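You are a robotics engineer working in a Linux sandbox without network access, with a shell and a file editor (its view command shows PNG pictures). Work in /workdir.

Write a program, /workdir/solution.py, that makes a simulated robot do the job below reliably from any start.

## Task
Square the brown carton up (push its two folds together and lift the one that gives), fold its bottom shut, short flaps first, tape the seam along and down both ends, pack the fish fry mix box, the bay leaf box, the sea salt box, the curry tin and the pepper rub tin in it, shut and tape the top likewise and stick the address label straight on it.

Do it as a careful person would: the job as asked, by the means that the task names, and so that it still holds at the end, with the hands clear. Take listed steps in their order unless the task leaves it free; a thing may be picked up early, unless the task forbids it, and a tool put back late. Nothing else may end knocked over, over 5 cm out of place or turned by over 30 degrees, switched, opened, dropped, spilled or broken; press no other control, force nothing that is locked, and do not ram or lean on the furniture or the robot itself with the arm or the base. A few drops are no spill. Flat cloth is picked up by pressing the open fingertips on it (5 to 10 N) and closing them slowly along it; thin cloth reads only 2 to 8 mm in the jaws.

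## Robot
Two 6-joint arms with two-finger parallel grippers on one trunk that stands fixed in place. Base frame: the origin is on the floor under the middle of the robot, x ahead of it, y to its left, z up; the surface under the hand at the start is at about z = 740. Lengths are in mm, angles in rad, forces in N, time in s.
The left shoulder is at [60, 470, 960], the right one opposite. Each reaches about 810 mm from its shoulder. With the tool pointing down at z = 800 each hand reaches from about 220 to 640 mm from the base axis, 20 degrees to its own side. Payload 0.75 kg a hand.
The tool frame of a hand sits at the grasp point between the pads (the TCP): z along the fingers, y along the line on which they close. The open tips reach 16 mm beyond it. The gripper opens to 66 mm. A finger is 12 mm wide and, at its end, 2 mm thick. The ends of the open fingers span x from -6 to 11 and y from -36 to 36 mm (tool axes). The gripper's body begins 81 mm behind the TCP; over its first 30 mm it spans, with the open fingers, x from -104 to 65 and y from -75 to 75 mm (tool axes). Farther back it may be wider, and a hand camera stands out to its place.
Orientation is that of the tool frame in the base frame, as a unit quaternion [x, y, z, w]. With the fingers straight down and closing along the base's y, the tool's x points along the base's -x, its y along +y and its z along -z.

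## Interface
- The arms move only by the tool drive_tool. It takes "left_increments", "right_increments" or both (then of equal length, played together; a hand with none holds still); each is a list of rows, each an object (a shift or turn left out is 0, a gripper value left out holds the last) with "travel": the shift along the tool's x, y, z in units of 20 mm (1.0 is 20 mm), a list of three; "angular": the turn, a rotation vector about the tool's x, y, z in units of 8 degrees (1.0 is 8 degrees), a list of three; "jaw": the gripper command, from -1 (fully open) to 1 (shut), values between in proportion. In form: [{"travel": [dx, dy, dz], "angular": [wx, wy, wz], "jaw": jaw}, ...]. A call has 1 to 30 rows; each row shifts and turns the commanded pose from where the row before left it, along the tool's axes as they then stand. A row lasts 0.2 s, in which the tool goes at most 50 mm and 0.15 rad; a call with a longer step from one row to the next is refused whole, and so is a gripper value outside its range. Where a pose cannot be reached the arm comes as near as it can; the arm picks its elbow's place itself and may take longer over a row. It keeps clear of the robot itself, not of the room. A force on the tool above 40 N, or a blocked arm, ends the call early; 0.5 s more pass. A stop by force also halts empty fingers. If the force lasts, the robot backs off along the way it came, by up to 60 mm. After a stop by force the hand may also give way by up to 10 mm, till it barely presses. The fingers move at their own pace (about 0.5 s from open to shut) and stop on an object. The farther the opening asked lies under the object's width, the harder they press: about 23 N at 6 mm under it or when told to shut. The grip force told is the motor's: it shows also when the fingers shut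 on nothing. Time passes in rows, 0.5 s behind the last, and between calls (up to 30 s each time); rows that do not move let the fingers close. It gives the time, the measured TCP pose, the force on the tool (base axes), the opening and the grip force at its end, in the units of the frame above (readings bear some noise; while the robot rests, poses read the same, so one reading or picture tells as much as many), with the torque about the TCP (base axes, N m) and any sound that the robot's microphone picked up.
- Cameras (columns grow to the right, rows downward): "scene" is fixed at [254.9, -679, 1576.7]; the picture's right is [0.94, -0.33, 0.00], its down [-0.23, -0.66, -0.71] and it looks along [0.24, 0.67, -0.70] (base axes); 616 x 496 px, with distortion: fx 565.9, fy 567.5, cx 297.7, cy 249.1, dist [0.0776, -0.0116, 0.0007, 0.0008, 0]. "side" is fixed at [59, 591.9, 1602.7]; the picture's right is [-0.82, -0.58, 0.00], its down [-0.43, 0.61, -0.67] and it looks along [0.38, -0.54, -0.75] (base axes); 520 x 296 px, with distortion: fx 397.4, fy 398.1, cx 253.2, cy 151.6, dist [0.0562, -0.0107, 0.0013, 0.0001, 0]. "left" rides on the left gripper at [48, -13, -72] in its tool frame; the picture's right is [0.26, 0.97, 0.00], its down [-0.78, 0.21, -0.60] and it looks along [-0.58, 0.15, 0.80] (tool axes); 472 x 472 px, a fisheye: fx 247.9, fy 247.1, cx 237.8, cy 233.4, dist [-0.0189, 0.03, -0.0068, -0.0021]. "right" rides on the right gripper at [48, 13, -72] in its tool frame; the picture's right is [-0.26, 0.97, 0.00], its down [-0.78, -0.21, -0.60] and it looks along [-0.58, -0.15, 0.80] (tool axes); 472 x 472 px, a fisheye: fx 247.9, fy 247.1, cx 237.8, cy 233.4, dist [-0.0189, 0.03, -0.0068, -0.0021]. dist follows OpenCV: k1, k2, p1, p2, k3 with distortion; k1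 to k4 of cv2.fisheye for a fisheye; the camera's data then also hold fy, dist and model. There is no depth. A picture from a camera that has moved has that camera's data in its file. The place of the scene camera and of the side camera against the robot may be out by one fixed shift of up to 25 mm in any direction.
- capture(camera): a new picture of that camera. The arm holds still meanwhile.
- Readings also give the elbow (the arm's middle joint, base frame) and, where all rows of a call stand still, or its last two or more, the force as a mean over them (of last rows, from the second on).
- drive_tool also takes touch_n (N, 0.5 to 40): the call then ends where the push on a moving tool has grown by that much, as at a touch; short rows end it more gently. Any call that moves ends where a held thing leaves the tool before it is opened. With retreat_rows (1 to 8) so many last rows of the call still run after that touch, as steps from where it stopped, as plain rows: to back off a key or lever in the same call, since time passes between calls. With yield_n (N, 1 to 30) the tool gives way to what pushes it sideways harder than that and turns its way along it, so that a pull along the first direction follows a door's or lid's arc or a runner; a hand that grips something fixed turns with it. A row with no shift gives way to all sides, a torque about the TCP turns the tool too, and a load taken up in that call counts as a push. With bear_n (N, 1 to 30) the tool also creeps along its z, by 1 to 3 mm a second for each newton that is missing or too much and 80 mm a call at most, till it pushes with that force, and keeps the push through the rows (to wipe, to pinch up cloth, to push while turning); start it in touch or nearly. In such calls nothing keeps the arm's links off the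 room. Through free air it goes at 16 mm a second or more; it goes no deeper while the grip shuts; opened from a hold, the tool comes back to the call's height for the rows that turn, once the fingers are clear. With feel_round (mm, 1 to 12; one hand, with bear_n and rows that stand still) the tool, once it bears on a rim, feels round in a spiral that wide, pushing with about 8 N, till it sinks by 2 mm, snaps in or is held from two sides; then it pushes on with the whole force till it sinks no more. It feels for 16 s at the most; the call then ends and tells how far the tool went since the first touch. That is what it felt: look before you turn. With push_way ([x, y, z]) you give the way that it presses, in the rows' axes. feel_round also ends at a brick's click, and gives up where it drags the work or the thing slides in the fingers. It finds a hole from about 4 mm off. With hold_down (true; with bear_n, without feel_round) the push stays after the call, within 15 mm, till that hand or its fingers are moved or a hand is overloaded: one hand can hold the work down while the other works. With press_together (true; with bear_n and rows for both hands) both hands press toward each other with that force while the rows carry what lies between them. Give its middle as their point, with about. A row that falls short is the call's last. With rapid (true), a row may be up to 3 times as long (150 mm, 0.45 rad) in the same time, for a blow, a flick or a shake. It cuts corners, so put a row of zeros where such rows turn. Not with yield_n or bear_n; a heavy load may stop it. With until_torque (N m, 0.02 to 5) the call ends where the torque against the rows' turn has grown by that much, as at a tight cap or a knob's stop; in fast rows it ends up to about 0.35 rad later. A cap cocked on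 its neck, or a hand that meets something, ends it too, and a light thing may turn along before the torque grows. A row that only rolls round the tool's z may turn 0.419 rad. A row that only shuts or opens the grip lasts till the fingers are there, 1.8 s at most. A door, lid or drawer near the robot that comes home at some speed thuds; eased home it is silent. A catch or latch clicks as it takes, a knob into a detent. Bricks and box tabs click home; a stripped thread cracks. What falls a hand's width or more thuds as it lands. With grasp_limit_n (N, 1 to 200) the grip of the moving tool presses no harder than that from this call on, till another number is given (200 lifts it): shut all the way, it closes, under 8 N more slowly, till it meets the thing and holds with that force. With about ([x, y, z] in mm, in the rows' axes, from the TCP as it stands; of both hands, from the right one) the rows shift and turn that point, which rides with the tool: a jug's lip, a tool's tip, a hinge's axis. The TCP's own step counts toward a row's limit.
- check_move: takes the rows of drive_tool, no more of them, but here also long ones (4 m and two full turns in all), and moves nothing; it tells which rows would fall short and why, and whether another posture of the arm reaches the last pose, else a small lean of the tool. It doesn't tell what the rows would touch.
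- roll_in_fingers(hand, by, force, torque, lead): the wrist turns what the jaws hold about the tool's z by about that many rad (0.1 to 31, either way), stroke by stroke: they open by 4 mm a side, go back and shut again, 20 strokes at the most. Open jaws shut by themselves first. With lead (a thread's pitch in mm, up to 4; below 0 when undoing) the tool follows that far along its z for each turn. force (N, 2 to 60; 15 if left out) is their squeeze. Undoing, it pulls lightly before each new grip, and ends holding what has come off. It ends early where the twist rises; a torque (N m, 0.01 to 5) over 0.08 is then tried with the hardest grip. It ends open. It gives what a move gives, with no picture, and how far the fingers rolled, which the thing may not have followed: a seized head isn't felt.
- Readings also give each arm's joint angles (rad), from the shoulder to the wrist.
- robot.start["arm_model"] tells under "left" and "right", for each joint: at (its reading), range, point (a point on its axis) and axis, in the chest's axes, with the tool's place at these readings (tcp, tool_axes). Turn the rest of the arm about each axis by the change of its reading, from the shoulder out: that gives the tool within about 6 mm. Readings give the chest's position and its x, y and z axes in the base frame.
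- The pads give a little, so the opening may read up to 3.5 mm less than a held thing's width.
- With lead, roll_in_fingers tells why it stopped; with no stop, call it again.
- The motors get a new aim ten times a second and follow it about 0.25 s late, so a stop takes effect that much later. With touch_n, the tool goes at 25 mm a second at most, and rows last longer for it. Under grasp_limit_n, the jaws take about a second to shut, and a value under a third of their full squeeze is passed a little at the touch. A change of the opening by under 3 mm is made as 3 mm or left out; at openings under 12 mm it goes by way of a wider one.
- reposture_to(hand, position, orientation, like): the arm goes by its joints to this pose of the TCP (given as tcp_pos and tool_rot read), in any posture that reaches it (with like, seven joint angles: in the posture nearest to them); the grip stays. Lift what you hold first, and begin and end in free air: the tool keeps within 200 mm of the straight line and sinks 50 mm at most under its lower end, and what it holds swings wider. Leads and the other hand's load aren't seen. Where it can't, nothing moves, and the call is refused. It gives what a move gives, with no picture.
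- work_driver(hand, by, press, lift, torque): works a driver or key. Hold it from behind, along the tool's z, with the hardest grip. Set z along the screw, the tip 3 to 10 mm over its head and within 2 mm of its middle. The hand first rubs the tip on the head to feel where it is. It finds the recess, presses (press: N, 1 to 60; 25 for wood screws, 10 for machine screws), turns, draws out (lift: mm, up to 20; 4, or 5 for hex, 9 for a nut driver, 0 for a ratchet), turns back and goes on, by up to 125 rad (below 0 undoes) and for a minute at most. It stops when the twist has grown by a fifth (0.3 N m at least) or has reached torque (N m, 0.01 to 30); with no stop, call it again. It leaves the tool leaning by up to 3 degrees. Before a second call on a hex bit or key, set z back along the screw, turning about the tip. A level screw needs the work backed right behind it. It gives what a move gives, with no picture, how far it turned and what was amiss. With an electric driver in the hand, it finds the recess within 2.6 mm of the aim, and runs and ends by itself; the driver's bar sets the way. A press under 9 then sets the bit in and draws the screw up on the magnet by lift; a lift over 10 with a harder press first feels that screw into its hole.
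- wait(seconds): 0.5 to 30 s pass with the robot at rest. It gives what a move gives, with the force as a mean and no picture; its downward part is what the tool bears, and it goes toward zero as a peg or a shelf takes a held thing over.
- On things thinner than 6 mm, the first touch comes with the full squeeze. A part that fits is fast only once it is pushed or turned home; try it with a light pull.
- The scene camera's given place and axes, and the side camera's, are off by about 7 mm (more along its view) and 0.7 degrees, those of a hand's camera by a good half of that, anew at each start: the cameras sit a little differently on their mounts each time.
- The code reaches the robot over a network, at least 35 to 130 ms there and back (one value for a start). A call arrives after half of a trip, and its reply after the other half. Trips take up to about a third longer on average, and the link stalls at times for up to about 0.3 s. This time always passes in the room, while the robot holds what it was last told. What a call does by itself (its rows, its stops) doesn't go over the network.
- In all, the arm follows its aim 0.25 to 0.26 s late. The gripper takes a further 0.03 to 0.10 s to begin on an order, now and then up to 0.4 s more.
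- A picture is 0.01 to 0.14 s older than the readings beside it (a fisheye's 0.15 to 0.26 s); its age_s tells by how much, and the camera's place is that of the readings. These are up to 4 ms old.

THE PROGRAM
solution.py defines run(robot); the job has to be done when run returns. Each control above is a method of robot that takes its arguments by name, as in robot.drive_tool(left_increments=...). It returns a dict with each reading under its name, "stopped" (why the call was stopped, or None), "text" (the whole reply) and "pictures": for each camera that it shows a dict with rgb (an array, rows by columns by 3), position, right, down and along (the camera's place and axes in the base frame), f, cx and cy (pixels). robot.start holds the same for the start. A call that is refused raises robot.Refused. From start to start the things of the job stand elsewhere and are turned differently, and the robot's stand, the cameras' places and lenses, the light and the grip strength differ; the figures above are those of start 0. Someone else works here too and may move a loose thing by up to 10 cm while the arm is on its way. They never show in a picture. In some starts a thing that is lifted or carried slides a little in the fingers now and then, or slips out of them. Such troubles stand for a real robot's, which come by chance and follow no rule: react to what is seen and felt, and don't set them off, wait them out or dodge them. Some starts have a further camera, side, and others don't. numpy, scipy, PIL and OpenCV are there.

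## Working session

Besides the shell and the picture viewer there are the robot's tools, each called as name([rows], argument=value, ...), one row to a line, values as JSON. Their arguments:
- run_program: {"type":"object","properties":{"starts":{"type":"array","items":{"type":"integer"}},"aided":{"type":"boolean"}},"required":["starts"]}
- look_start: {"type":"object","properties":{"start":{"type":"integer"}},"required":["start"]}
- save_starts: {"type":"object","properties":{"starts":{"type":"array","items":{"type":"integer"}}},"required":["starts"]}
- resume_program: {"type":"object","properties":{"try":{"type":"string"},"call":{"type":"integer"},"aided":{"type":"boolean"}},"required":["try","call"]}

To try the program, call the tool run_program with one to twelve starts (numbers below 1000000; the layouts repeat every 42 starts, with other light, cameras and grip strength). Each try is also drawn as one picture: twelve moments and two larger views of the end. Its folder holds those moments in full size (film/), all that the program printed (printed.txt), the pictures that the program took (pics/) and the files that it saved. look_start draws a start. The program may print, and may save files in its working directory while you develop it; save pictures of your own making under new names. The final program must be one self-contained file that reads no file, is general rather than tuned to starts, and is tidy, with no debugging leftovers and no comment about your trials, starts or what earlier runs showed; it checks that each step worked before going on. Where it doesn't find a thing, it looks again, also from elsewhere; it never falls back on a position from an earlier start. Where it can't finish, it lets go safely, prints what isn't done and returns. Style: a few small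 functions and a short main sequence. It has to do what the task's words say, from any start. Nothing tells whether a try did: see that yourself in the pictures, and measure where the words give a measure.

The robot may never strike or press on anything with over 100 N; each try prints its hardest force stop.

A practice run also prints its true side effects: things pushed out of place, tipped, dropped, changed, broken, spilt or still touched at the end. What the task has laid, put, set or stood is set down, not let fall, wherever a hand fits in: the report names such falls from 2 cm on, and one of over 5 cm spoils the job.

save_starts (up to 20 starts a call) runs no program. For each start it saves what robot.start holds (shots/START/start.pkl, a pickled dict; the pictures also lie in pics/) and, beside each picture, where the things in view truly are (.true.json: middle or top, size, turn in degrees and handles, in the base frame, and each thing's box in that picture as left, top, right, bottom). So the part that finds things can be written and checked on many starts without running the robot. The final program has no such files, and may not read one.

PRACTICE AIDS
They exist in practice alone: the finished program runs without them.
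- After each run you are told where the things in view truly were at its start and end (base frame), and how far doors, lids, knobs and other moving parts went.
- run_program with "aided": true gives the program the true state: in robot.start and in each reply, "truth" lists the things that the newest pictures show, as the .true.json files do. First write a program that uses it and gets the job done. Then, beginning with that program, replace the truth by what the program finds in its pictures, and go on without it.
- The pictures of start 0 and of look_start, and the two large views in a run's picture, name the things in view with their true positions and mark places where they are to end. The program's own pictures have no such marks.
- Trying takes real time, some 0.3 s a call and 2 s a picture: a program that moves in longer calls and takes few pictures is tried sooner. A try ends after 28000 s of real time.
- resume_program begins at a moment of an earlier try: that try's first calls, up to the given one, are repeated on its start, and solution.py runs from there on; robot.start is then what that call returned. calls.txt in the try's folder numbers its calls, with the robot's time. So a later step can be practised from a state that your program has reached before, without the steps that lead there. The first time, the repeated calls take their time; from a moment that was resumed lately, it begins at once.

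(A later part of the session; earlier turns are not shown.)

View /workdir/v/a.png

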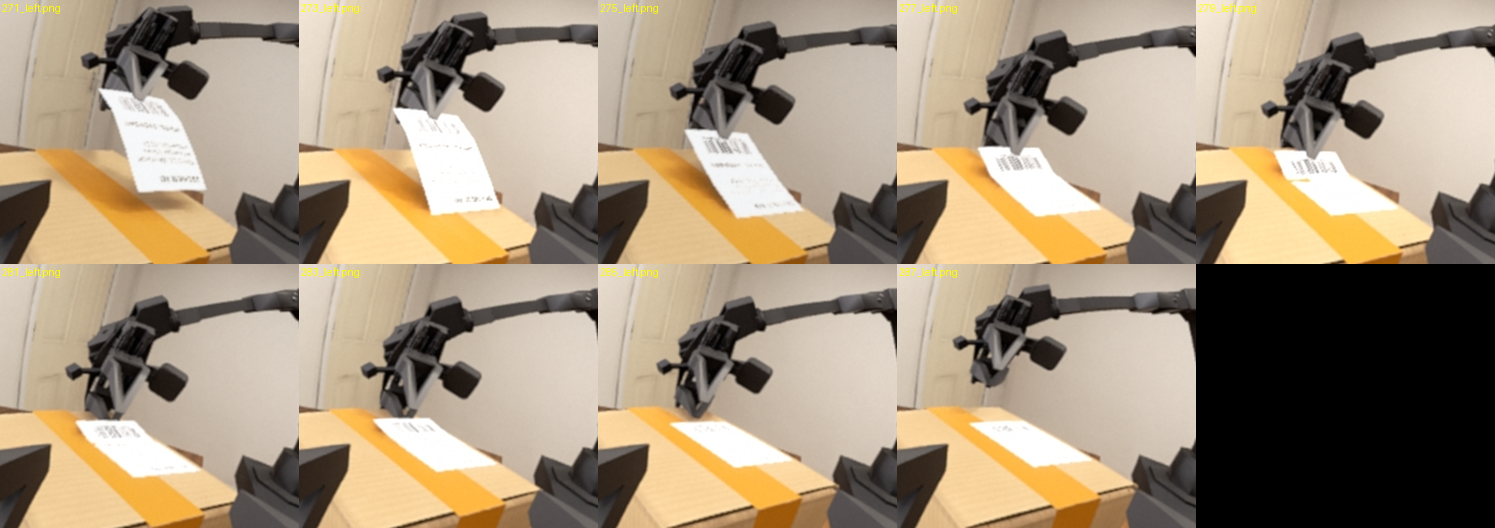

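```bash
cd /workdir; wc -l src/*.py; cat src/00_geometry.py src/10_arm.py
```

```text
   89 src/00_geometry.py
  222 src/10_arm.py
   84 src/20_vision.py
  111 src/25_match.py
  131 src/30_calibrate.py
   96 src/35_find.py
  109 src/40_square.py
   79 src/45_flaps.py
   58 src/48_carry.py
  165 src/50_gun.py
  165 src/60_pack.py
   22 src/70_label.py
   53 src/90_main.py
  134 src/dev.py
 1518 total
"""Set up, pack, tape and label a carton with two arms."""
import re
from collections import namedtuple

import cv2
import numpy as np
from scipy.ndimage import map_coordinates
from scipy.optimize import least_squares
from scipy.spatial.transform import Rotation

X, Y, Z = np.eye(3)
DEG = np.pi / 180
TABLE = 740.0


class Failed(Exception):
    """A step did not work and cannot be put right."""


# ---------------------------------------------------------------- geometry

def unit(v):
    return np.asarray(v, float) / np.linalg.norm(v)


def rot(vector):
    return cv2.Rodrigues(np.array(vector, float))[0]


def rotvec(R):
    return Rotation.from_matrix(R[:3, :3]).as_rotvec()


def pose(p=(0, 0, 0), R=np.eye(3)):
    T = np.eye(4)
    T[:3, :3], T[:3, 3] = R, p
    return T


def shift(x=0.0, y=0.0, z=0.0):
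    return pose((x, y, z))


def turn(axis, angle, about=(0, 0, 0)):
    R = rot(np.asarray(axis, float) * angle)
    return pose(about - R @ about, R)


def inv(T):
    return pose(-T[:3, :3].T @ T[:3, 3], T[:3, :3].T)


def apply(T, points):
    return np.asarray(points, float) @ T[:3, :3].T + T[:3, 3]


def placed(x, y, yaw, z=TABLE):
    return pose((x, y, z), rot(Z * yaw))


def yaw_of(T):
    return np.arctan2(T[1, 0], T[0, 0])


def wrap(angle, period=2 * np.pi):
    return (angle + period / 2) % period - period / 2


def tool(p, along, closing, point=(0, 0, 0)):
    """Tool pose with the fingers `along`, closing along `closing` and the tool's `point` at p."""
    z = unit(along)
    y = unit(closing - z * (z @ closing))
    R = np.column_stack([np.cross(y, z), y, z])
    return pose(p - R @ point, R)


def between(A, B, t):
    R = A[:3, :3] @ rot(rotvec(inv(A) @ B) * t)
    return pose(A[:3, 3] + t * (B - A)[:3, 3], R)


def gap(A, B):
    """Distance and angle between two poses."""
    return np.linalg.norm((A - B)[:3, 3]), np.linalg.norm(rotvec(inv(A) @ B))


def skew(v):
    return np.array([[0, -v[2], v[1]], [v[2], 0, -v[0]], [-v[1], v[0], 0]])


# ---------------------------------------------------------------- arms

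LOW = np.array([-3.054, -1.815, 0.035, -3.054, -1.833, -3.054])
HIGH = np.array([3.054, 1.222, 3.107, 3.054, 2.199, 3.054])
UPPER_ARM, ELBOW_SET, FOREARM, HAND = np.hypot(60, 300), np.arctan2(60, 300), 300.0, 199.7
REST = np.array([0.6, 0.4, 1.6, 0.0, 1.2, 0.0])
STIFFNESS = np.array([72, 130, 200, 41, 60, 20]) * 1000.0
# Spread of the calibration terms: joint zeros, joint scales, droop, base shift and tilt, camera shift and tilt.
SPREAD = np.r_[np.array([0.6, 0.6, 0.6, 2, 2, 2]) * DEG, [0.5 * DEG] * 6, [0.2 * DEG] * 4,
               [3.0] * 3, [0.3 * DEG] * 3, 2.5, 2.5, 6.0, [0.4 * DEG] * 3]


class Arm:
    """One arm: kinematics, its calibration and the pose that it was last told."""

    def __init__(self, name, side, reply):
        self.name, self.side = name, side
        self.shoulder = np.array([60.0, 470.0 * side, 960.0])
        self.terms = np.zeros(len(SPREAD))
        self.update(reply)
        self.aim, self.shut = self.read, False

    def update(self, reply):
        def value(key):
            return np.array(reply[f"{self.name}_{key}"], float)
        self.read = pose(value("tcp_pos"), Rotation.from_quat(value("tool_rot")).as_matrix())
        self.q = np.delete(value("joint angles"), 2)
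        self.force, self.opening = value("contact_force"), float(value("opening"))

    def chain(self, q):
        """Tool pose, and a point and the axis of each joint."""
        R, points, axes = np.eye(3), [self.shoulder], []
        links = ((0, 0, 0), (60, 0, 300), (0, 0, FOREARM), (0, 0, 0), (0, 0, 0), (0, 0, HAND))
        roll = -self.side * Z
        for angle, axis, link in zip(q, (roll, Y, Y, roll, Y, roll), links):
            axes.append(R @ axis)
            R = R @ rot(axis * angle)
            points.append(points[-1] + R @ link)
        return pose(points[-1], R), np.array(points[:-1]), np.array(axes)

    def solve(self, T, flipped=False):
        """Joint angles for a tool pose, or None beyond the arm's reach."""
        w = T[:3, 3] - HAND * T[:3, 2] - self.shoulder
        c = (w @ w - UPPER_ARM ** 2 - FOREARM ** 2) / (2 * UPPER_ARM * FOREARM)
        if abs(c) > 1:
            return None
        yaw, bend, s = np.arctan2(w[1], w[0]), np.arccos(c), -1 if flipped else 1
        lean = np.arctan2(np.hypot(w[0], w[1]), w[2]) - np.arctan2(FOREARM * np.sin(bend), UPPER_ARM + FOREARM * c)
        M = (rot(Z * yaw) @ rot(Y * (lean + bend))).T @ T[:3, :3]
        return np.array([-self.side * yaw, lean - ELBOW_SET, bend + ELBOW_SET,
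                         -self.side * np.arctan2(s * M[1, 2], s * M[0, 2]), s * np.arccos(np.clip(M[2, 2], -1, 1)),
                         -self.side * np.arctan2(s * M[2, 1], -s * M[2, 0])])

    def slack(self, T):
        """How far (rad) a pose stays from joint limits, full stretch and a straight wrist."""
        q = self.solve(T)
        if q is None:
            return -1.0
        return min((q - LOW).min(), (HIGH - q).min(), q[2] - 0.4, q[4] - 0.2)

    def midway(self, first, last, t):
        """Tool pose part t of the way between two sets of joint angles, drawn onto the straight line."""
        q = first + t * (last - first)
        target = between(self.chain(first)[0], self.chain(last)[0], t)[:3, 3]
        for _ in range(3):
            T, points, axes = self.chain(q)
            J = np.cross(axes[:3], T[:3, 3] - points[:3])
            q[:3] += np.linalg.solve(J @ J.T + 60 ** 2 * np.eye(3), J @ (target - T[:3, 3]))
            q[2] = max(q[2], min(first[2], last[2], 0.6))
        return self.chain(q)[0]

    def basis(self, q):
        """Effect of each calibration term on the tool (shift at the TCP, turn), without the camera's terms."""
        T, points, axes = self.chain(q)
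        J = np.vstack([np.cross(axes, T[:3, 3] - points).T, axes.T])
        masses = ((0.8, 0.3 * points[1] + 0.7 * points[2], 2), (0.75, (points[2] + points[3]) / 2, 4),
                  (0.85, apply(T, (-8, 0, -115)), 6))
        load = np.array([sum(np.cross(p - points[j], -0.00981 * m * Z) @ axes[j] for m, p, n in masses if j < n)
                         for j in range(6)])
        base = np.block([[np.eye(3), -skew(T[:3, 3] - self.shoulder)], [np.zeros((3, 3)), np.eye(3)]])
        return np.hstack([J, J * (q - REST), (J * load)[:, 1:5], base])

    def corrected(self, read, q):
        """True tool pose for a pose that the motors read."""
        error = self.basis(q) @ self.terms[:-6]
        return pose(read[:3, 3] + error[:3], rot(error[3:]) @ read[:3, :3])

    def as_read(self, T):
        """Pose that the motors read when the tool truly is at T."""
        read = T
        for _ in range(2):
            q = self.solve(read)
            if q is None:
                raise Failed(f"the {self.name} arm cannot reach {np.round(T[:3, 3])}")
            error = self.basis(q) @ self.terms[:-6]
            read = pose(T[:3, 3] - error[:3], rot(-error[3:]) @ T[:3, :3])
        return read

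    def pressing(self, T, force, at=None):
        """Goal at which the soft joints make the tool, held back at T, push with `force` (at a point, or its TCP)."""
        q = self.solve(T)
        if q is None:
            return T
        _, points, axes = self.chain(q)
        bend = np.cross(axes, (T[:3, 3] if at is None else at) - points) @ force / STIFFNESS
        return pose(T[:3, 3] + bend @ np.cross(axes, T[:3, 3] - points), rot(bend @ axes) @ T[:3, :3])

    @property
    def pose(self):
        return self.corrected(self.read, self.q)

    @property
    def goal(self):
        """True pose that belongs to the commanded one."""
        return self.corrected(self.aim, self.q)


def path(goals):
    """From a list of goals for each arm to a list for each arm."""
    return {arm: [goal[arm] for goal in goals] for arm in goals[0]}


def jaw_for(opening):
    return float(np.clip(1 - opening / 33.0, -1, 1))


class Rig:
    """The robot: moves in true poses of the base frame, and takes pictures."""

    def __init__(self, robot):
        self.robot, self.reply, self.sounds = robot, robot.start, []
        self.left, self.right = Arm("left", 1, robot.start), Arm("right", -1, robot.start)
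        self.arms = (self.left, self.right)
        self.fixed = {name: np.eye(4) for name in ("scene", "side") if name in robot.start["pictures"]}

    def note(self, reply):
        self.reply = reply
        self.sounds += re.findall("[a-z]+", str(reply.get("heard") or ""))
        for arm in self.arms:
            arm.update(reply)
        return reply["stopped"]

    def send(self, aims, openings, options):
        rows = {}
        for arm, way in aims.items():
            steps = [inv(A) @ B for A, B in zip([arm.aim] + way, way)]
            rows[arm.name + "_increments"] = part = [
                {"travel": list(step[:3, 3] / 20), "angular": list(rotvec(step) / (8 * DEG))} for step in steps]
            arm.aim, arm.shut = way[-1], openings[arm] == 0 if arm in openings else arm.shut
            if arm in openings:
                part[0]["jaw"] = jaw_for(openings[arm])
        return self.note(self.robot.drive_tool(**rows, **options))

    def play(self, aims, openings=None, **options):
        """Send one commanded pose per row for each arm in `aims`. Returns whether a touch ended it.
        It goes on where card has only slipped out from between open fingers."""
        while all(aims.values()):
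            stopped, done = self.send({arm: way[:30] for arm, way in aims.items()}, openings or {}, options), 30
            told = {arm: arm.aim for arm in self.arms}
            if stopped or "out of reach" in self.reply["text"]:
                for arm in self.arms if stopped else aims:
                    arm.aim = arm.read
                if stopped and "as was asked" in stopped:
                    return True
                if not stopped or "left the tool" not in stopped or getattr(self, re.search("left|right", stopped)[0]).shut:
                    raise Failed(stopped or "a pose is out of reach")
                done = int(re.search(r"\d+", stopped)[0])
                told.update({arm: way[done - 1] for arm, way in aims.items()})
                self.play({arm: [between(arm.aim, T, t) for t in (0.5, 1)] for arm, T in told.items()})
            aims = {arm: way[done:] for arm, way in aims.items()}
        return False

    def move(self, ways, speed=150, openings=None, **options):
        """Go straight through the waypoints of each arm (equally many), at `speed` mm/s at most."""
        ways = {arm: [arm.aim] + [arm.as_read(T) for T in (way if isinstance(way, list) else [way])]
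                for arm, way in ways.items()}
        aims = {arm: [] for arm in ways}
        for k in range(1, len(next(iter(ways.values())))):
            gaps = np.max([gap(way[k - 1], way[k]) for way in ways.values()], axis=0)
            count = int(np.ceil(max(gaps[0] / (0.2 * speed), gaps[1] / min(0.14, speed / 900), 1e-3)))
            for arm, way in ways.items():
                aims[arm] += [between(way[k - 1], way[k], (i + 1) / count) for i in range(count)]
        return self.play(aims, openings, **options)

    def swing(self, goals, openings=None):
        """Go straight to a pose of each arm while its wrist's joints turn evenly."""
        ends = {arm: (arm.solve(arm.aim), arm.solve(arm.as_read(T))) for arm, T in goals.items()}
        count = 2
        while True:
            aims = {arm: [arm.midway(a, b, t) for t in np.linspace(0, 1, count + 1)] for arm, (a, b) in ends.items()}
            worst = np.max([gap(A, B) for way in aims.values() for A, B in zip(way, way[1:])], axis=0)
            need = max(worst[0] / 42, worst[1] / 0.14)
            if need <= 1:
                return self.play({arm: way[1:] for arm, way in aims.items()}, openings)
            count = int(count * need) + 1

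    def settle(self, goals, within=1.2):
        """Take out what friction and droop leave between the tools and their goals."""
        for _ in range(4):
            aims = {}
            for arm, T in goals.items():
                off, angle = gap(arm.pose, T)
                if off > within or angle > 0.8 * DEG:
                    step = inv(arm.pose) @ T
                    aims[arm] = [arm.aim @ between(np.eye(4), step, min(0.9, 30 / off, 0.12 / angle))]
            if not aims:
                return
            self.play(aims)

    def lift(self, height, *arms, **options):
        self.move({arm: shift(z=height) @ arm.goal for arm in arms}, **options)

    def grip(self, openings, **options):
        return self.play({arm: [arm.aim] * 3 for arm in openings}, openings, **options)

    def look(self, camera):
        """A new picture of a fixed camera (by name) or of an arm's camera."""
        name = camera if isinstance(camera, str) else camera.name
        view = View(self.robot.capture(camera=name)["pictures"][name])
        return view.moved(self.fixed[name] @ view.T) if name in self.fixed else view.on(camera)
```

```bash
cd /workdir; cat src/20_vision.py src/25_match.py src/30_calibrate.py
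```

```text
# ---------------------------------------------------------------- pictures

class View:
    """A picture with its camera."""

    def __init__(self, picture):
        self.rgb = np.asarray(picture["rgb"])
        axes = np.column_stack([picture[key] for key in ("right", "down", "along")])
        self.T = pose(picture["position"], Rotation.from_matrix(axes).as_matrix())
        self.focal = np.array([picture["f"], picture.get("fy", picture["f"])], float)
        self.centre = np.array([picture["cx"], picture["cy"]], float)
        self.dist = np.array(picture.get("dist", np.zeros(5)), float)
        self.fisheye = picture.get("model") == "fisheye"
        self.smooth = cv2.GaussianBlur(self.rgb.astype(np.float32) / 255, (0, 0), 0.7)
        clear = self.inside(np.moveaxis(np.indices(self.rgb.shape[1::-1]), 0, -1)).T
        self.tones, self.colours = np.dstack([np.log(self.smooth + 0.04), clear]), {}

    def likeness(self, colour):
        """How much each pixel is of a colour."""
        if colour not in self.colours:
            hue, saturation, value = cv2.split(cv2.cvtColor(self.smooth, cv2.COLOR_RGB2HSV))
            hue = (hue + 60) % 360 - 60
            margins = (np.minimum(hue - colour[0], colour[1] - hue) / 7, (value - colour[4]) / 0.15,
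                       np.minimum(saturation - colour[2], colour[3] - saturation) / 0.14)
            self.colours[colour] = np.clip(np.min(margins, axis=0) + 0.5, 0, 1)
        return self.colours[colour]

    def moved(self, T):
        view = object.__new__(View)
        view.__dict__.update(self.__dict__, T=T)
        return view

    def on(self, arm):
        """The same picture with its camera where the arm's calibration puts it."""
        self.given, self.read, self.q, self.opening = self.T, arm.read, arm.q, arm.opening
        finger = np.vstack([np.linspace((x, y, 18), (4 * x - 12, 8 * y + 2, -58), 12) for x in (-4, 12) for y in (-1, 4)])
        hidden = np.zeros(self.rgb.shape[:2], np.uint8)
        for side in 1, -1:
            points = (np.maximum(finger, (-99, -1, -99)) + (0, arm.opening / 2, 0)) * (1, side, 1)
            cv2.fillConvexPoly(hidden, cv2.convexHull(self.project(apply(arm.read, points)).astype(np.int32)), 1)
        self.tones[..., 3] *= 1 - cv2.dilate(hidden, np.ones((9, 9)))
        return self.recalibrated(arm)

    def recalibrated(self, arm):
        self.tool = arm.corrected(self.read, self.q)
        return self.moved(self.tool @ inv(self.read) @ self.given @ pose(arm.terms[-6:-3], rot(arm.terms[-3:])))

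    def project(self, points):
        x, y, z = np.moveaxis((np.asarray(points, float) - self.T[:3, 3]) @ self.T[:3, :3], -1, 0)
        k = self.dist
        if self.fisheye:
            r = np.hypot(x, y) + 1e-9
            t = np.arctan2(r, z)
            scale = np.minimum(t, 1.5) * np.polyval([*k[3::-1], 1], np.minimum(t, 1.2) ** 2) / r
            u, v = x * scale, y * scale
        else:
            x, y = np.clip(x / np.maximum(z, 1), -2, 2), np.clip(y / np.maximum(z, 1), -2, 2)
            r2 = np.minimum(x * x + y * y, 1.5)
            scale = np.polyval([k[4], k[1], k[0], 1], r2)
            u = x * scale + 2 * k[2] * x * y + k[3] * (r2 + 2 * x * x)
            v = y * scale + 2 * k[3] * x * y + k[2] * (r2 + 2 * y * y)
        return np.stack([u, v], -1) * self.focal + self.centre

    def inside(self, pixels, margin=3):
        ok = ((pixels >= margin) & (pixels < np.array(self.rgb.shape[1::-1]) - margin)).all(-1)
        return ok & (np.linalg.norm(pixels - self.centre, axis=-1) < 252) if self.fisheye else ok

    def rays(self, pixels):
        K = np.array([[self.focal[0], 0, self.centre[0]], [0, self.focal[1], self.centre[1]], [0, 0, 1]])
        undistort = cv2.fisheye.undistortPoints if self.fisheye else cv2.undistortPoints
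        flat = undistort(np.array(pixels, float).reshape(-1, 1, 2), K, self.dist).reshape(-1, 2)
        return np.c_[flat, np.ones(len(flat))] @ self.T[:3, :3].T

    def on_level(self, pixels, z):
        rays = self.rays(pixels)
        return self.T[:3, 3] + rays * ((z - self.T[2, 3]) / rays[:, 2:])

    def sample(self, image, pixels):
        """Values of an image of this view's size at pixels given in an array of two or three dimensions."""
        grid = np.asarray(pixels, np.float32).reshape(len(pixels), -1, 2)
        values = cv2.remap(image, grid[..., 0], grid[..., 1], cv2.INTER_LINEAR)
        return values.reshape(pixels.shape[:-1] + image.shape[2:])



# ---------------------------------------------------------------- fitting shapes to pictures

# Colours: least and greatest hue (degrees), least and greatest saturation, least brightness.
CARD, ORANGE, RED = (29, 52, 0.2, 1.2, 0.1), (22, 47, 0.58, 1.2, 0.25), (-25, 14, 0.27, 1.2, 0.15)
YELLOW, GREEN, BLUE = (43, 68, 0.3, 1.2, 0.2), (70, 160, 0.13, 1.2, 0.08), (185, 250, 0.13, 1.2, 0.2)
WHITE = (-99, 399, -1, 0.16, 0.45)
RANDOM = np.random.default_rng(0)

Face = namedtuple("Face", "centre u v colour round", defaults=(False,))


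def block(centre, size, colour):
    a, b, c = np.diag(size) / 2
    return [Face(centre + s * w, u, v, colour) for u, v, w in ((a, b, c), (b, c, a), (c, a, b)) for s in (1, -1)]


def drum(centre, radius, height, colour):
    ends = [Face(centre + s * height / 2 * Z, radius * X, radius * Y, colour, True) for s in (1, -1)]
    outward = [rot(Z * angle * DEG)[:, 0] * radius for angle in range(0, 360, 20)]
    return ends + [Face(centre + 0.99 * out, 0.18 * np.cross(Z, out), height / 2 * Z, colour) for out in outward]


class Shape:
    """Flat faces of known colours, the least fit at which they count as seen, and the faces whose edges tell."""

    def __init__(self, faces, name, least, part=None):
        self.name, self.least = name, least
        self.centre, self.u, self.v, _, self.round = (np.array(values) for values in zip(*faces))
        self.colours = sorted({face.colour for face in faces})
        self.paint = np.array([self.colours.index(face.colour) for face in faces] + [-1])
        self.normal = np.array([unit(np.cross(face.u, face.v)) for face in faces])
        points, tangents = [], []
        for k in part or range(len(faces)):
            centre, u, v, _, is_round = faces[k]
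            corners = [u + v, v - u, -u - v, u - v]
            if is_round:
                corners = [u * np.cos(angle) + v * np.sin(angle) for angle in np.arange(0, 360, 12) * DEG]
            for a, b in zip(corners, corners[1:] + corners[:1]):
                count = int(np.linalg.norm(b - a) / 4) + 1
                points += list(centre + a + np.outer(np.arange(count) + 0.5, b - a) / count)
                tangents += [b - a] * count
        self.points, self.tangents = np.array(points), np.array(tangents)

    def hit(self, eye, points):
        """The face that a ray from the eye through each point meets first (-1: none), and how far along it."""
        rays = points - eye
        along = ((self.centre - eye) * self.normal).sum(1) / (rays @ self.normal.T + 1e-9)
        at = eye + along[..., None] * rays[:, None] - self.centre
        a, b = (((at * axis).sum(-1) / (axis * axis).sum(-1)) ** 2 for axis in (self.u, self.v))
        along[(np.where(self.round, a + b, np.maximum(a, b)) > 1) | (along <= 0)] = 99
        return np.where(along.min(1) < 99, along.argmin(1), -1), along.min(1)

    def probes(self, view, place, reach):
        """Pairs of points to both sides of the edges in view, and the colour that each should show."""
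        eye = apply(inv(place), view.T[:3, 3])
        chosen = RANDOM.choice(len(self.points), 900)
        points = self.points[chosen]
        across = np.cross(self.tangents[chosen], points - eye)
        pixel = np.linalg.norm(points - eye, axis=1) / view.focal[0]
        half = 0.8 * pixel + RANDOM.random(len(points)) * np.maximum(reach, 1.4 * pixel)
        across *= (half / np.linalg.norm(across, axis=1))[:, None]
        (a, near), (b, far) = self.hit(eye, points + across), self.hit(eye, points - across)
        unlike = (self.paint[a] != self.paint[b]) | (abs((self.normal[a] * self.normal[b]).sum(1)) < 0.85)
        ok = (a != b) & (unlike | (abs(near - far) > 0.1)) & (self.hit(eye, points)[1] > 1 - 4 / np.linalg.norm(eye))
        ok = np.flatnonzero(ok)[:260]
        return np.stack([points + across, points - across])[:, ok], self.paint[np.stack([a, b])[:, ok]]


def evidence(view, shape, probes, places):
    """For each place of a shape: how well its edges show in a view, summed, and how many of them are in sight."""
    points, paint = probes
    pixels = view.project(points.reshape(-1, 3) @ places[:, :3, :3].transpose(0, 2, 1) + places[:, None, :3, 3])
    first, second = np.split(view.sample(view.tones, pixels), 2, axis=1)
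    score = 0.6 * np.minimum(abs(first - second)[..., :3].max(-1) / 0.3, 1)
    for k, colour in enumerate(shape.colours):
        step = np.subtract(*np.split(view.sample(view.likeness(colour), pixels), 2, axis=1))
        score += step * ((paint[0] == k) * 1.0 - (paint[1] == k)) / np.maximum((paint >= 0).sum(0), 1)
    clear = first[..., 3] * second[..., 3]
    return (score * clear).sum(1), clear.sum(1)


def fit_of(views, shape, places, reach=0.0):
    """How well a shape fits the views at each of some places that lie close together (0 to 1.6)."""
    probes = [shape.probes(view, places[0], reach) for view in views]
    found = [(*evidence(view, shape, p, places), p[1].shape[1]) for view, p in zip(views, probes) if p[1].size]
    return sum(f[0] for f in found) / (1 + sum(0.5 * f[1] + 0.5 * f[2] for f in found)) + np.zeros(len(places))


def match(views, shape, guess, spread, about=(0, 0, 0)):
    """The place near `guess` at which a shape fits the views best, and how well. `spread` is what the
    guess may be out by, as shifts (mm) and turns (degrees) about a point of the shape."""
    def places(steps):
        T = np.tile(np.eye(4), (len(steps), 1, 1))
        T[:, :3, :3] = Rotation.from_rotvec(steps[:, 3:] * spread[3:] * DEG).as_matrix()
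        T[:, :3, 3] = steps[:, :3] * spread[:3] + about - T[:, :3, :3] @ about
        return guess @ T

    spread, mean, scatter, size = np.array(spread), np.zeros(6), np.eye(6), np.ptp(shape.points, axis=0).max()
    for count in (2500, 1000, 600, 400, 300, 300, 300, 300, 300, 300, 300, 300):
        steps = mean + RANDOM.normal(size=(count, 6)) @ scatter * (spread > 0)
        steps[0] = mean
        moved = places(steps[:40])[:, :3] @ np.c_[shape.points[::25], np.ones(len(shape.points[::25]))].T
        reach = np.sqrt(moved.var(0).sum(0).mean())
        best = steps[np.argsort(0.004 * (steps ** 2).sum(1) - fit_of(views, shape, places(steps), min(reach, size / 4)))[:20]]
        mean = best.mean(0)
        scatter = np.linalg.cholesky(1.5 * np.cov(best.T) + 0.06 * scatter.T @ scatter + 1e-9 * np.eye(6)).T
        if reach < 0.5:
            break
    return places(mean[None])[0], fit_of(views, shape, places(mean[None]))[0]

# ---------------------------------------------------------------- the flat carton and self-calibration

def flat_edges():
    """Points on the flat carton's top face: place, inward direction, and kind (0 rim, 1 slot, 2 crease)."""
    lines = []
    for s in (1, -1):
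        lines += [((-110, s * 131.5, 6.9), (42, s * 131.5, 12.7), -s * Y, 0),
                  ((58, s * 135.5, 13.5), (282, s * 135.5, 13), -s * Y, 0),
                  ((287, s * 55, 12.5), (287, s * 130, 12.5), -X, 0),
                  ((-117, s * 55, 6.5), (-117, s * 125, 6.5), X, 0),
                  ((50, s * 55, 13), (50, s * 125, 13), X, 1),
                  ((-110, s * 46.5, 6.9), (42, s * 46.5, 12.7), Y, 2),
                  ((58, s * 50.5, 13.5), (282, s * 50.5, 13), Y, 2)]
    points = np.vstack([np.linspace(a, b, 14) for a, b, _, _ in lines]) - 85 * X
    return points, np.repeat([line[2] for line in lines], 14, 0), np.repeat([line[3] for line in lines], 14)


def profiles(view, image, points, inward, along, reach):
    """An image sampled across edges: the profiles, their offsets, and the pixels with their normals."""
    pixels = view.project(points)
    tangent = view.project(points + along) - pixels
    tangent /= np.linalg.norm(tangent, axis=1, keepdims=True) + 1e-9
    normal = tangent[:, ::-1] * [-1, 1]
    normal *= np.where((normal * (view.project(points + inward) - pixels)).sum(1) < 0, -1, 1)[:, None]
    offsets = np.arange(-reach - 2, reach + 2.01, 0.25)
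    across = pixels[:, None] + offsets[:, None] * normal[:, None]
    values = np.mean([view.sample(image, across + d * tangent[:, None]) for d in range(-2, 3)], axis=0)
    return values, offsets[8:-8], pixels, normal


def gripper_mask(view):
    """Where a picture is dull and grey, as the robot is."""
    rgb = cv2.GaussianBlur(view.rgb, (0, 0), 1).astype(np.float32)
    dull = (rgb[..., 0] - rgb[..., 2] < 12) & (rgb[..., 1] < 150)
    return cv2.dilate(cv2.morphologyEx(dull.astype(np.uint8), cv2.MORPH_OPEN, np.ones((7, 7))), np.ones((9, 9)))


def sight_flat(view, flat, reach):
    """Camera pose relative to the flat carton, with the information matrix of (shift, turn), or None."""
    grey = cv2.GaussianBlur(view.rgb[..., :2].mean(-1).astype(np.float32), (0, 0), 0.7)
    hidden, (points, inward, kind) = gripper_mask(view), flat_edges()
    start, x = inv(flat) @ view.T, np.zeros(6)

    def camera(x):
        return view.moved(pose(start[:3, 3] + x[:3], rot(x[3:]) @ start[:3, :3]))

    card = np.median(view.sample(grey, camera(x).project(points + 25 * inward)))
    for reach in [r for r in (26, 22, 18, 12, 8, 4, 2.5, 2.5) if r <= reach]:
        values, offsets, pixels, normal = profiles(camera(x), grey, points, inward, np.cross(inward, Z), reach)
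        step = (values[:, 12:-4] - values[:, 4:-12]) * ((values[:, 16:] > 0.75 * card) | (reach <= 4))
        line = (values[:, :-16] + values[:, 16:]) / 2 - values[:, 8:-8]
        score = np.where((kind == 0)[:, None], step, line)
        found = pixels + offsets[score.argmax(1), None] * normal
        ok = (score.max(1) > np.where(kind == 2, 3, 18)) & view.inside(found) & ((kind == 0) | (reach <= 4))
        ok &= view.sample(hidden, found) == 0
        if ok.sum() < 20:
            return None
        fit = least_squares(
            lambda x: np.r_[((camera(x).project(points[ok]) - found[ok]) * normal[ok]).sum(1), x[:3] / 30, x[3:] / 0.1],
            x, loss="cauchy", f_scale=max(0.4, reach / 6), x_scale=[1, 1, 1, 0.003, 0.003, 0.003])
        x = fit.x
    if (abs(fit.fun) < 0.7).sum() < max(70, 0.7 * ok.sum()):
        return None
    return camera(x).T, fit.jac.T @ fit.jac


def solve_calibration(rig, sights, flat):
    """Fit both arms' terms and the flat carton's place to the sights. Returns the place and each sight's misfit."""
    n = len(SPREAD)
    floor = np.diag([0.7] * 3 + [0.1 * DEG] * 3) ** 2
    for _ in range(4):
        H = np.diag(np.r_[SPREAD, SPREAD, 100, 100, 1] ** -2.0)
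        g = -H @ np.r_[rig.left.terms, rig.right.terms, 0, 0, 0]
        misfits = []
        for arm, view, relative, information in sights:
            believed, seen = view.recalibrated(arm).T, flat @ relative
            error = np.r_[(seen - believed)[:3, 3], rotvec(seen @ inv(believed))]
            lever = np.block([[np.eye(3), -skew((believed - view.tool)[:3, 3])], [np.zeros((3, 3)), np.eye(3)]])
            A = np.zeros((6, 2 * n + 3))
            first = rig.arms.index(arm) * n
            A[:, first:first + n] = np.hstack([lever @ arm.basis(view.q), np.kron(np.eye(2), believed[:3, :3])])
            A[:2, -3:-1], A[:, -1] = -np.eye(2), -np.r_[np.cross(Z, (seen - flat)[:3, 3]), Z]
            B = np.kron(np.eye(2), flat[:3, :3])
            W = np.linalg.inv(B @ np.linalg.inv(information) @ B.T * 0.5 + floor)
            misfits.append(np.sqrt(error @ W @ error / 6))
            H, g = H + A.T @ W @ A, g + A.T @ W @ error
        step = np.linalg.solve(H, g)
        rig.left.terms, rig.right.terms = rig.left.terms + step[:n], rig.right.terms + step[n:2 * n]
        flat = placed(*(flat[:2, 3] + step[-3:-1]), yaw_of(flat) + step[-1])
    return flat, np.array(misfits)


def gaze(eye, target, roll, tilt=0.5):
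    """Tool pose that aims the hand's camera from about `eye` at `target`; at roll 0 the camera is uppermost."""
    along = unit(np.subtract(target, eye))
    return tool(eye, along, np.cross(along, Z)) @ turn(Z, roll) @ turn(Y, tilt) @ shift(-48, 0, 72)


def calibration_poses(arm, target):
    """Varied poses, high over the table, from which the hand's camera sees the whole flat carton."""
    poses = []
    for x, y, z, roll in ((380, 200, 1130, 0), (330, 330, 1030, -50), (470, 260, 1050, -80), (430, 150, 1150, -130),
                          (300, 220, 1060, 40), (400, 310, 1000, 80), (470, 210, 1100, 120), (340, 150, 1130, 150),
                          (420, 250, 1020, 20), (300, 290, 1120, -20)):
        eye = np.array([x, arm.side * y + 0.5 * target[1], z])
        poses.append(gaze(eye, target, arm.side * roll * DEG))
    return poses


def calibrate(rig, flat):
    """Find the arms' and cameras' errors from views of the flat carton. Returns the carton's place."""
    sights = []
    for k, poses in enumerate(zip(*[calibration_poses(arm, flat[:3, 3]) for arm in rig.arms])):
        goals = {arm: T for arm, T in zip(rig.arms, poses) if arm.slack(T) > 0.1}
        if goals:
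            rig.swing(goals)
            rig.note(rig.robot.wait(seconds=0.5))
        for arm in goals:
            view = rig.look(arm)
            sight = sight_flat(view, flat, 26 if k < 3 else 12)
            if sight:
                sights.append((arm, view, *sight))
                flat, misfits = solve_calibration(rig, sights, flat)
    for name in rig.fixed:
        view = rig.look(name)
        sight = sight_flat(view, flat, 22)
        if sight:
            rig.fixed[name] = flat @ sight[0] @ inv(view.T)
    return flat
```

```bash
cd /workdir; cat src/35_find.py src/40_square.py
```

```text
# ---------------------------------------------------------------- finding things

BOTTOM_UP, TOP_UP, TRAY = TABLE + 135.5, TABLE + 52.5, TABLE + 12
OPEN, CREASED, FOLDED, SHUT = (0, 0, 0, 0), (38, 38, 0, 0), (87, 87, 48, 48), (90, 90, 90, 90)
FLAT = Shape([Face(np.array([0, 0, 10.0]), 205 * X, 134 * Y, CARD)], "the flat carton", 0.5)
GUN = Shape(drum((33, 10, 30), 54, 48, ORANGE) + block((-90, -16.5, 29), (127, 23, 30), RED)
            + [Face(np.array([33, 10, 55.5]), 36.5 * X, 36.5 * Y, RED, True)], "the tape gun", 0.68)


def on_flap(hinge, out, angle, radius):
    """Point on a flap's outer face, and its normal, when it is folded in by `angle`."""
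    normal = out * np.cos(angle) + Z * np.sin(angle)
    return hinge + radius * (Z * np.cos(angle) - out * np.sin(angle)) + 2 * normal, normal


def box_shape(box, angles, part=(0, 1, 2, 3)):
    """Four walls down to the table and their flaps (left, right, near, far), folded in by `angles`."""
    walls, flaps, foot = [], [], TABLE - box[2, 3]
    for out, angle in zip((X, -X, Y, -Y), angles):
        along, (half, width, hinge) = np.cross(Z, out), (124, 89, 46.5) if out[0] else (89, 124, 50.5)
        middle, normal = on_flap((half - 2) * out + hinge * Z, out, angle * DEG, 42.5)
        walls.append(Face(half * out + (hinge + foot) / 2 * Z, width * along, (hinge - foot) / 2 * Z, CARD))
        flaps.append(Face(middle, (width - 3) * along, 42.5 * np.cross(normal, along), CARD))
    return Shape(walls + flaps, "the box", 0.33, part)


def views_from(rig, goals):
    """Pictures by the open hands from those of the goals that they can reach."""
    goals = {arm: T for arm, T in goals.items() if arm.slack(T) > 0.1}
    if goals:
        rig.swing(goals, {arm: 66 for arm in goals})
        rig.note(rig.robot.wait(seconds=0.5))
    return [rig.look(arm) for arm in goals]


def looks(rig, target, arms):
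    """Pictures of a place by the given hands, each time from elsewhere."""
    def vantage(arm, back, aside, up):
        poses = [gaze(target + (-back - k, (aside - k) * arm.side, up), target, np.pi, 0.17) for k in (0, 50, 100, 150)]
        return max(poses, key=lambda T: arm.slack(T) > 0.1)

    for offsets in (100, 250, 290), (60, 150, 400), (170, 220, 330):
        views = views_from(rig, {arm: vantage(arm, *offsets) for arm in arms})
        if views:
            yield views


def lying(views, shape, guess):
    """The place of a thing on its level, also if it has been moved from the guess, or None."""
    fits = [match(views, shape, guess, (far, far, 0, 0, 0, askew)) for far, askew in ((12, 6), (12, 55), (55, 18))]
    place, quality = max(fits, key=lambda fit: fit[1] - 0.08 * gap(fit[0], guess)[1])
    return place if quality > shape.least else None


def find(rig, shape, guess, arms):
    for views in looks(rig, guess[:3, 3], arms):
        place = lying(views, shape, guess)
        if place is not None:
            return place
    raise Failed(f"{shape.name} is not found")


def find_box(rig, guess, flaps, arms=None):
    return find(rig, box_shape(guess, flaps), guess, arms or rig.arms)


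def find_flat(rig, guess):
    """Each camera is fitted on its own, so this works before the calibration too."""
    for views in looks(rig, guess[:3, 3], rig.arms):
        places = []
        for view in views:
            sight = sight_flat(view, match([view], FLAT, guess, (70, 70, 0, 0, 0, 18))[0], 26)
            if sight:
                T = view.T @ inv(sight[0])
                places.append([*view.on_level(view.project(T[:3, 3]), TABLE)[0, :2], yaw_of(T)])
        if places:
            return placed(*np.mean(places, axis=0))
    raise Failed("the flat carton is not found")


def close_in(rig, arm, shape, guess, hover):
    """Look at a thing from where the hand sets out to take it (`hover` of its place), and follow it if it has moved."""
    for _ in range(4):
        place = lying(views_from(rig, {arm: hover(guess)}), shape, guess)
        if place is not None and gap(place, guess)[0] < 25:
            return place
        guess = find(rig, shape, guess, [arm]) if place is None else place
    raise Failed(f"{shape.name} is not where it was seen")


def held(rig, arm, shape, hold, spread):
    """The tool's pose in the frame of the thing that it holds, which may have slid from `hold`."""
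    place, quality = match([rig.look(arm)], shape, arm.pose @ inv(hold), spread, hold[:3, 3])
    return inv(place) @ arm.pose if quality > 0.55 * shape.least else hold


# ---------------------------------------------------------------- squaring the carton up
# Flat frame: origin on the table midway between the folds, x toward the right fold, y toward the top flaps.

LONG, SHORT, GRIP_LINE = 240.0, 170.0, -8.0


def fold_tip(arm, jaws=66):
    """Edge of the outer fingertip, which pushes on a fold."""
    return np.array([4.0, jaws / 2 * arm.side, 16.0])


def at_folds(rig, frame, span, heights, leans, tilts, force=0.0, jaws=66):
    """Goals for the outer fingertips on a frame's x axis, with the hands leaning outward and tilted toward its y."""
    goals = {}
    for arm, z, lean, tilt in zip(rig.arms, *np.broadcast_arrays(heights, leans, tilts, (0, 0))[:3]):
        s, c = arm.side * np.sin(lean * DEG), np.cos(lean * DEG)
        T = tool(np.array([-arm.side * span / 2, 0, z]), (s, 0, -c), -np.array([c, 0, s]), fold_tip(arm, jaws))
        T = frame @ T @ turn(Y, tilt * DEG, fold_tip(arm, jaws) - 7 * np.sign(tilt) * X)
        goals[arm] = arm.pressing(T, force * arm.side * frame[:3, 0])
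    return goals


def span_at(opening):
    """Distance between the fingertips in the two folds when the walls stand open by an angle."""
    return 2 + np.hypot(LONG + SHORT * np.cos(opening * DEG), SHORT * np.sin(opening * DEG))


def fold_span(rig):
    left, right = (apply(arm.pose, fold_tip(arm)) for arm in rig.arms)
    return np.linalg.norm(left - right)


def tilts_for(frame):
    """The more the carton lies askew, the more the hands tilt to keep their wrists bent."""
    return np.multiply((0.6, -0.3), yaw_of(frame) / DEG + 90)


def feel_table(rig, line):
    """Lower the fingertips beside the folds till they touch. Returns the heights that they read there."""
    def beside(z):
        return at_folds(rig, line @ shift(2), 428, z, 18, tilts_for(line))

    def height(arm):
        return apply(arm.pose, fold_tip(arm))[2] - apply(beside(0.7)[arm], fold_tip(arm))[2]

    rig.swing(beside(120), {arm: 66 for arm in rig.arms})
    rig.move(beside(35))
    rig.settle(beside(35), 3)
    for arm, T in beside(-35).items():
        for force in 7, 9, 11:
            rig.move({arm: T}, 20, touch_n=force)
            if height(arm) < 3:
                break
    print("   table", [round(height(arm), 1) for arm in rig.arms])
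    return np.clip([height(arm) for arm in rig.arms], -6, 6)


def crack_open(rig, line):
    """Push the two folds together, with the fingertips at the height of their creases, and lift them a little."""
    def squeezing(span, force):
        return at_folds(rig, line, span, creases, 18, tilts_for(line), force)

    creases = feel_table(rig, line) + (3.5, 9.0)
    rig.move(squeezing(418, 0), 40)
    rig.settle(squeezing(418, 0), 0.7)
    force = min(16, *(58 / gap(squeezing(408, 1)[arm], T)[0] for arm, T in squeezing(408, 0).items()))
    rig.move(squeezing(408, force), 40)
    for heights, leans, most in (((5, 33), (21, 18), 16), ((16, 56), (31, 23), 10)):
        rig.move(at_folds(rig, line, 408, heights, leans, tilts_for(line), min(force, most)), 50)
    return 370 < fold_span(rig) < 409


def stand_up(rig, line, spot):
    """Roll the opening carton upright between its folds, bottom up, and bend it so far past square that it stays square."""
    def rising(t, roll, z, opening, lean, force):
        frame = between(line, spot, t)
        tilts = tilts_for(frame) - np.interp(roll, [60, 90], [0, 8])
        return at_folds(rig, frame @ shift(z=z) @ turn(X, -roll * DEG), span_at(opening), 0, lean, tilts, force)

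    def upright(yaw, z, opening, force):
        frame = spot @ turn(Z, yaw * DEG) @ shift(z=z - GRIP_LINE) @ turn(X, -90 * DEG)
        return at_folds(rig, frame, span_at(opening), 0, (90 - 0.55 * yaw, 90 + 0.55 * yaw), -12 - 0.35 * yaw, force, 14)

    slide = [at_folds(rig, T, 407, (22, 58), (31, 23), tilts_for(T), 9) for T in (between(line, spot, t) for t in (0.3, 0.6))]
    steps = ((0.8, 0, 85, 28, 50, 7), (1, 0, 125, 34, 75, 6), (1, 0, 150, 40, 90, 5.5), (1, 22, 175, 44, 90, 5),
             (1, 45, 190, 48, 90, 5), (1, 68, 190, 53, 90, 4.5), (1, 90, 175, 58, 90, 4))
    rig.move(path(slide), 70)
    rig.move(path([rising(*step) for step in steps]), 110)
    rig.move(path([upright(40 * t, 165 - 20 * t, 60 + 12 * t, 4) for t in np.linspace(0, 1, 6)]), 100, {arm: 14 for arm in rig.arms})
    rig.move(path([upright(40, 137, opening, 2.5) for opening in np.linspace(78, 132, 7)]), 90)
    rig.move(path([upright(40, 137, opening, 0) for opening in (120, 105, 90, 75, 60)]), 80)
    rig.move({arm: shift(z=60) @ arm.goal @ shift(z=-30) for arm in rig.arms})
    return placed(*spot[:2, 3], 95 * DEG, BOTTOM_UP)


def square_up(rig, job):
    for _ in range(4):
        job.flat = find_flat(rig, job.flat)
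        line = job.flat @ shift(y=GRIP_LINE)
        if crack_open(rig, line):
            box = find_box(rig, stand_up(rig, line, placed(*job.spot, -90 * DEG)), OPEN)
            prefold(rig, box)
            job.box = find_box(rig, box, CREASED)
            return
        print("the carton has not opened; trying again")
        rig.move(path([at_folds(rig, line, span, z, 18, tilts_for(line)) for span, z in ((400, 16), (425, 20), (425, 120))]), 80)
    raise Failed("the carton does not open")
```

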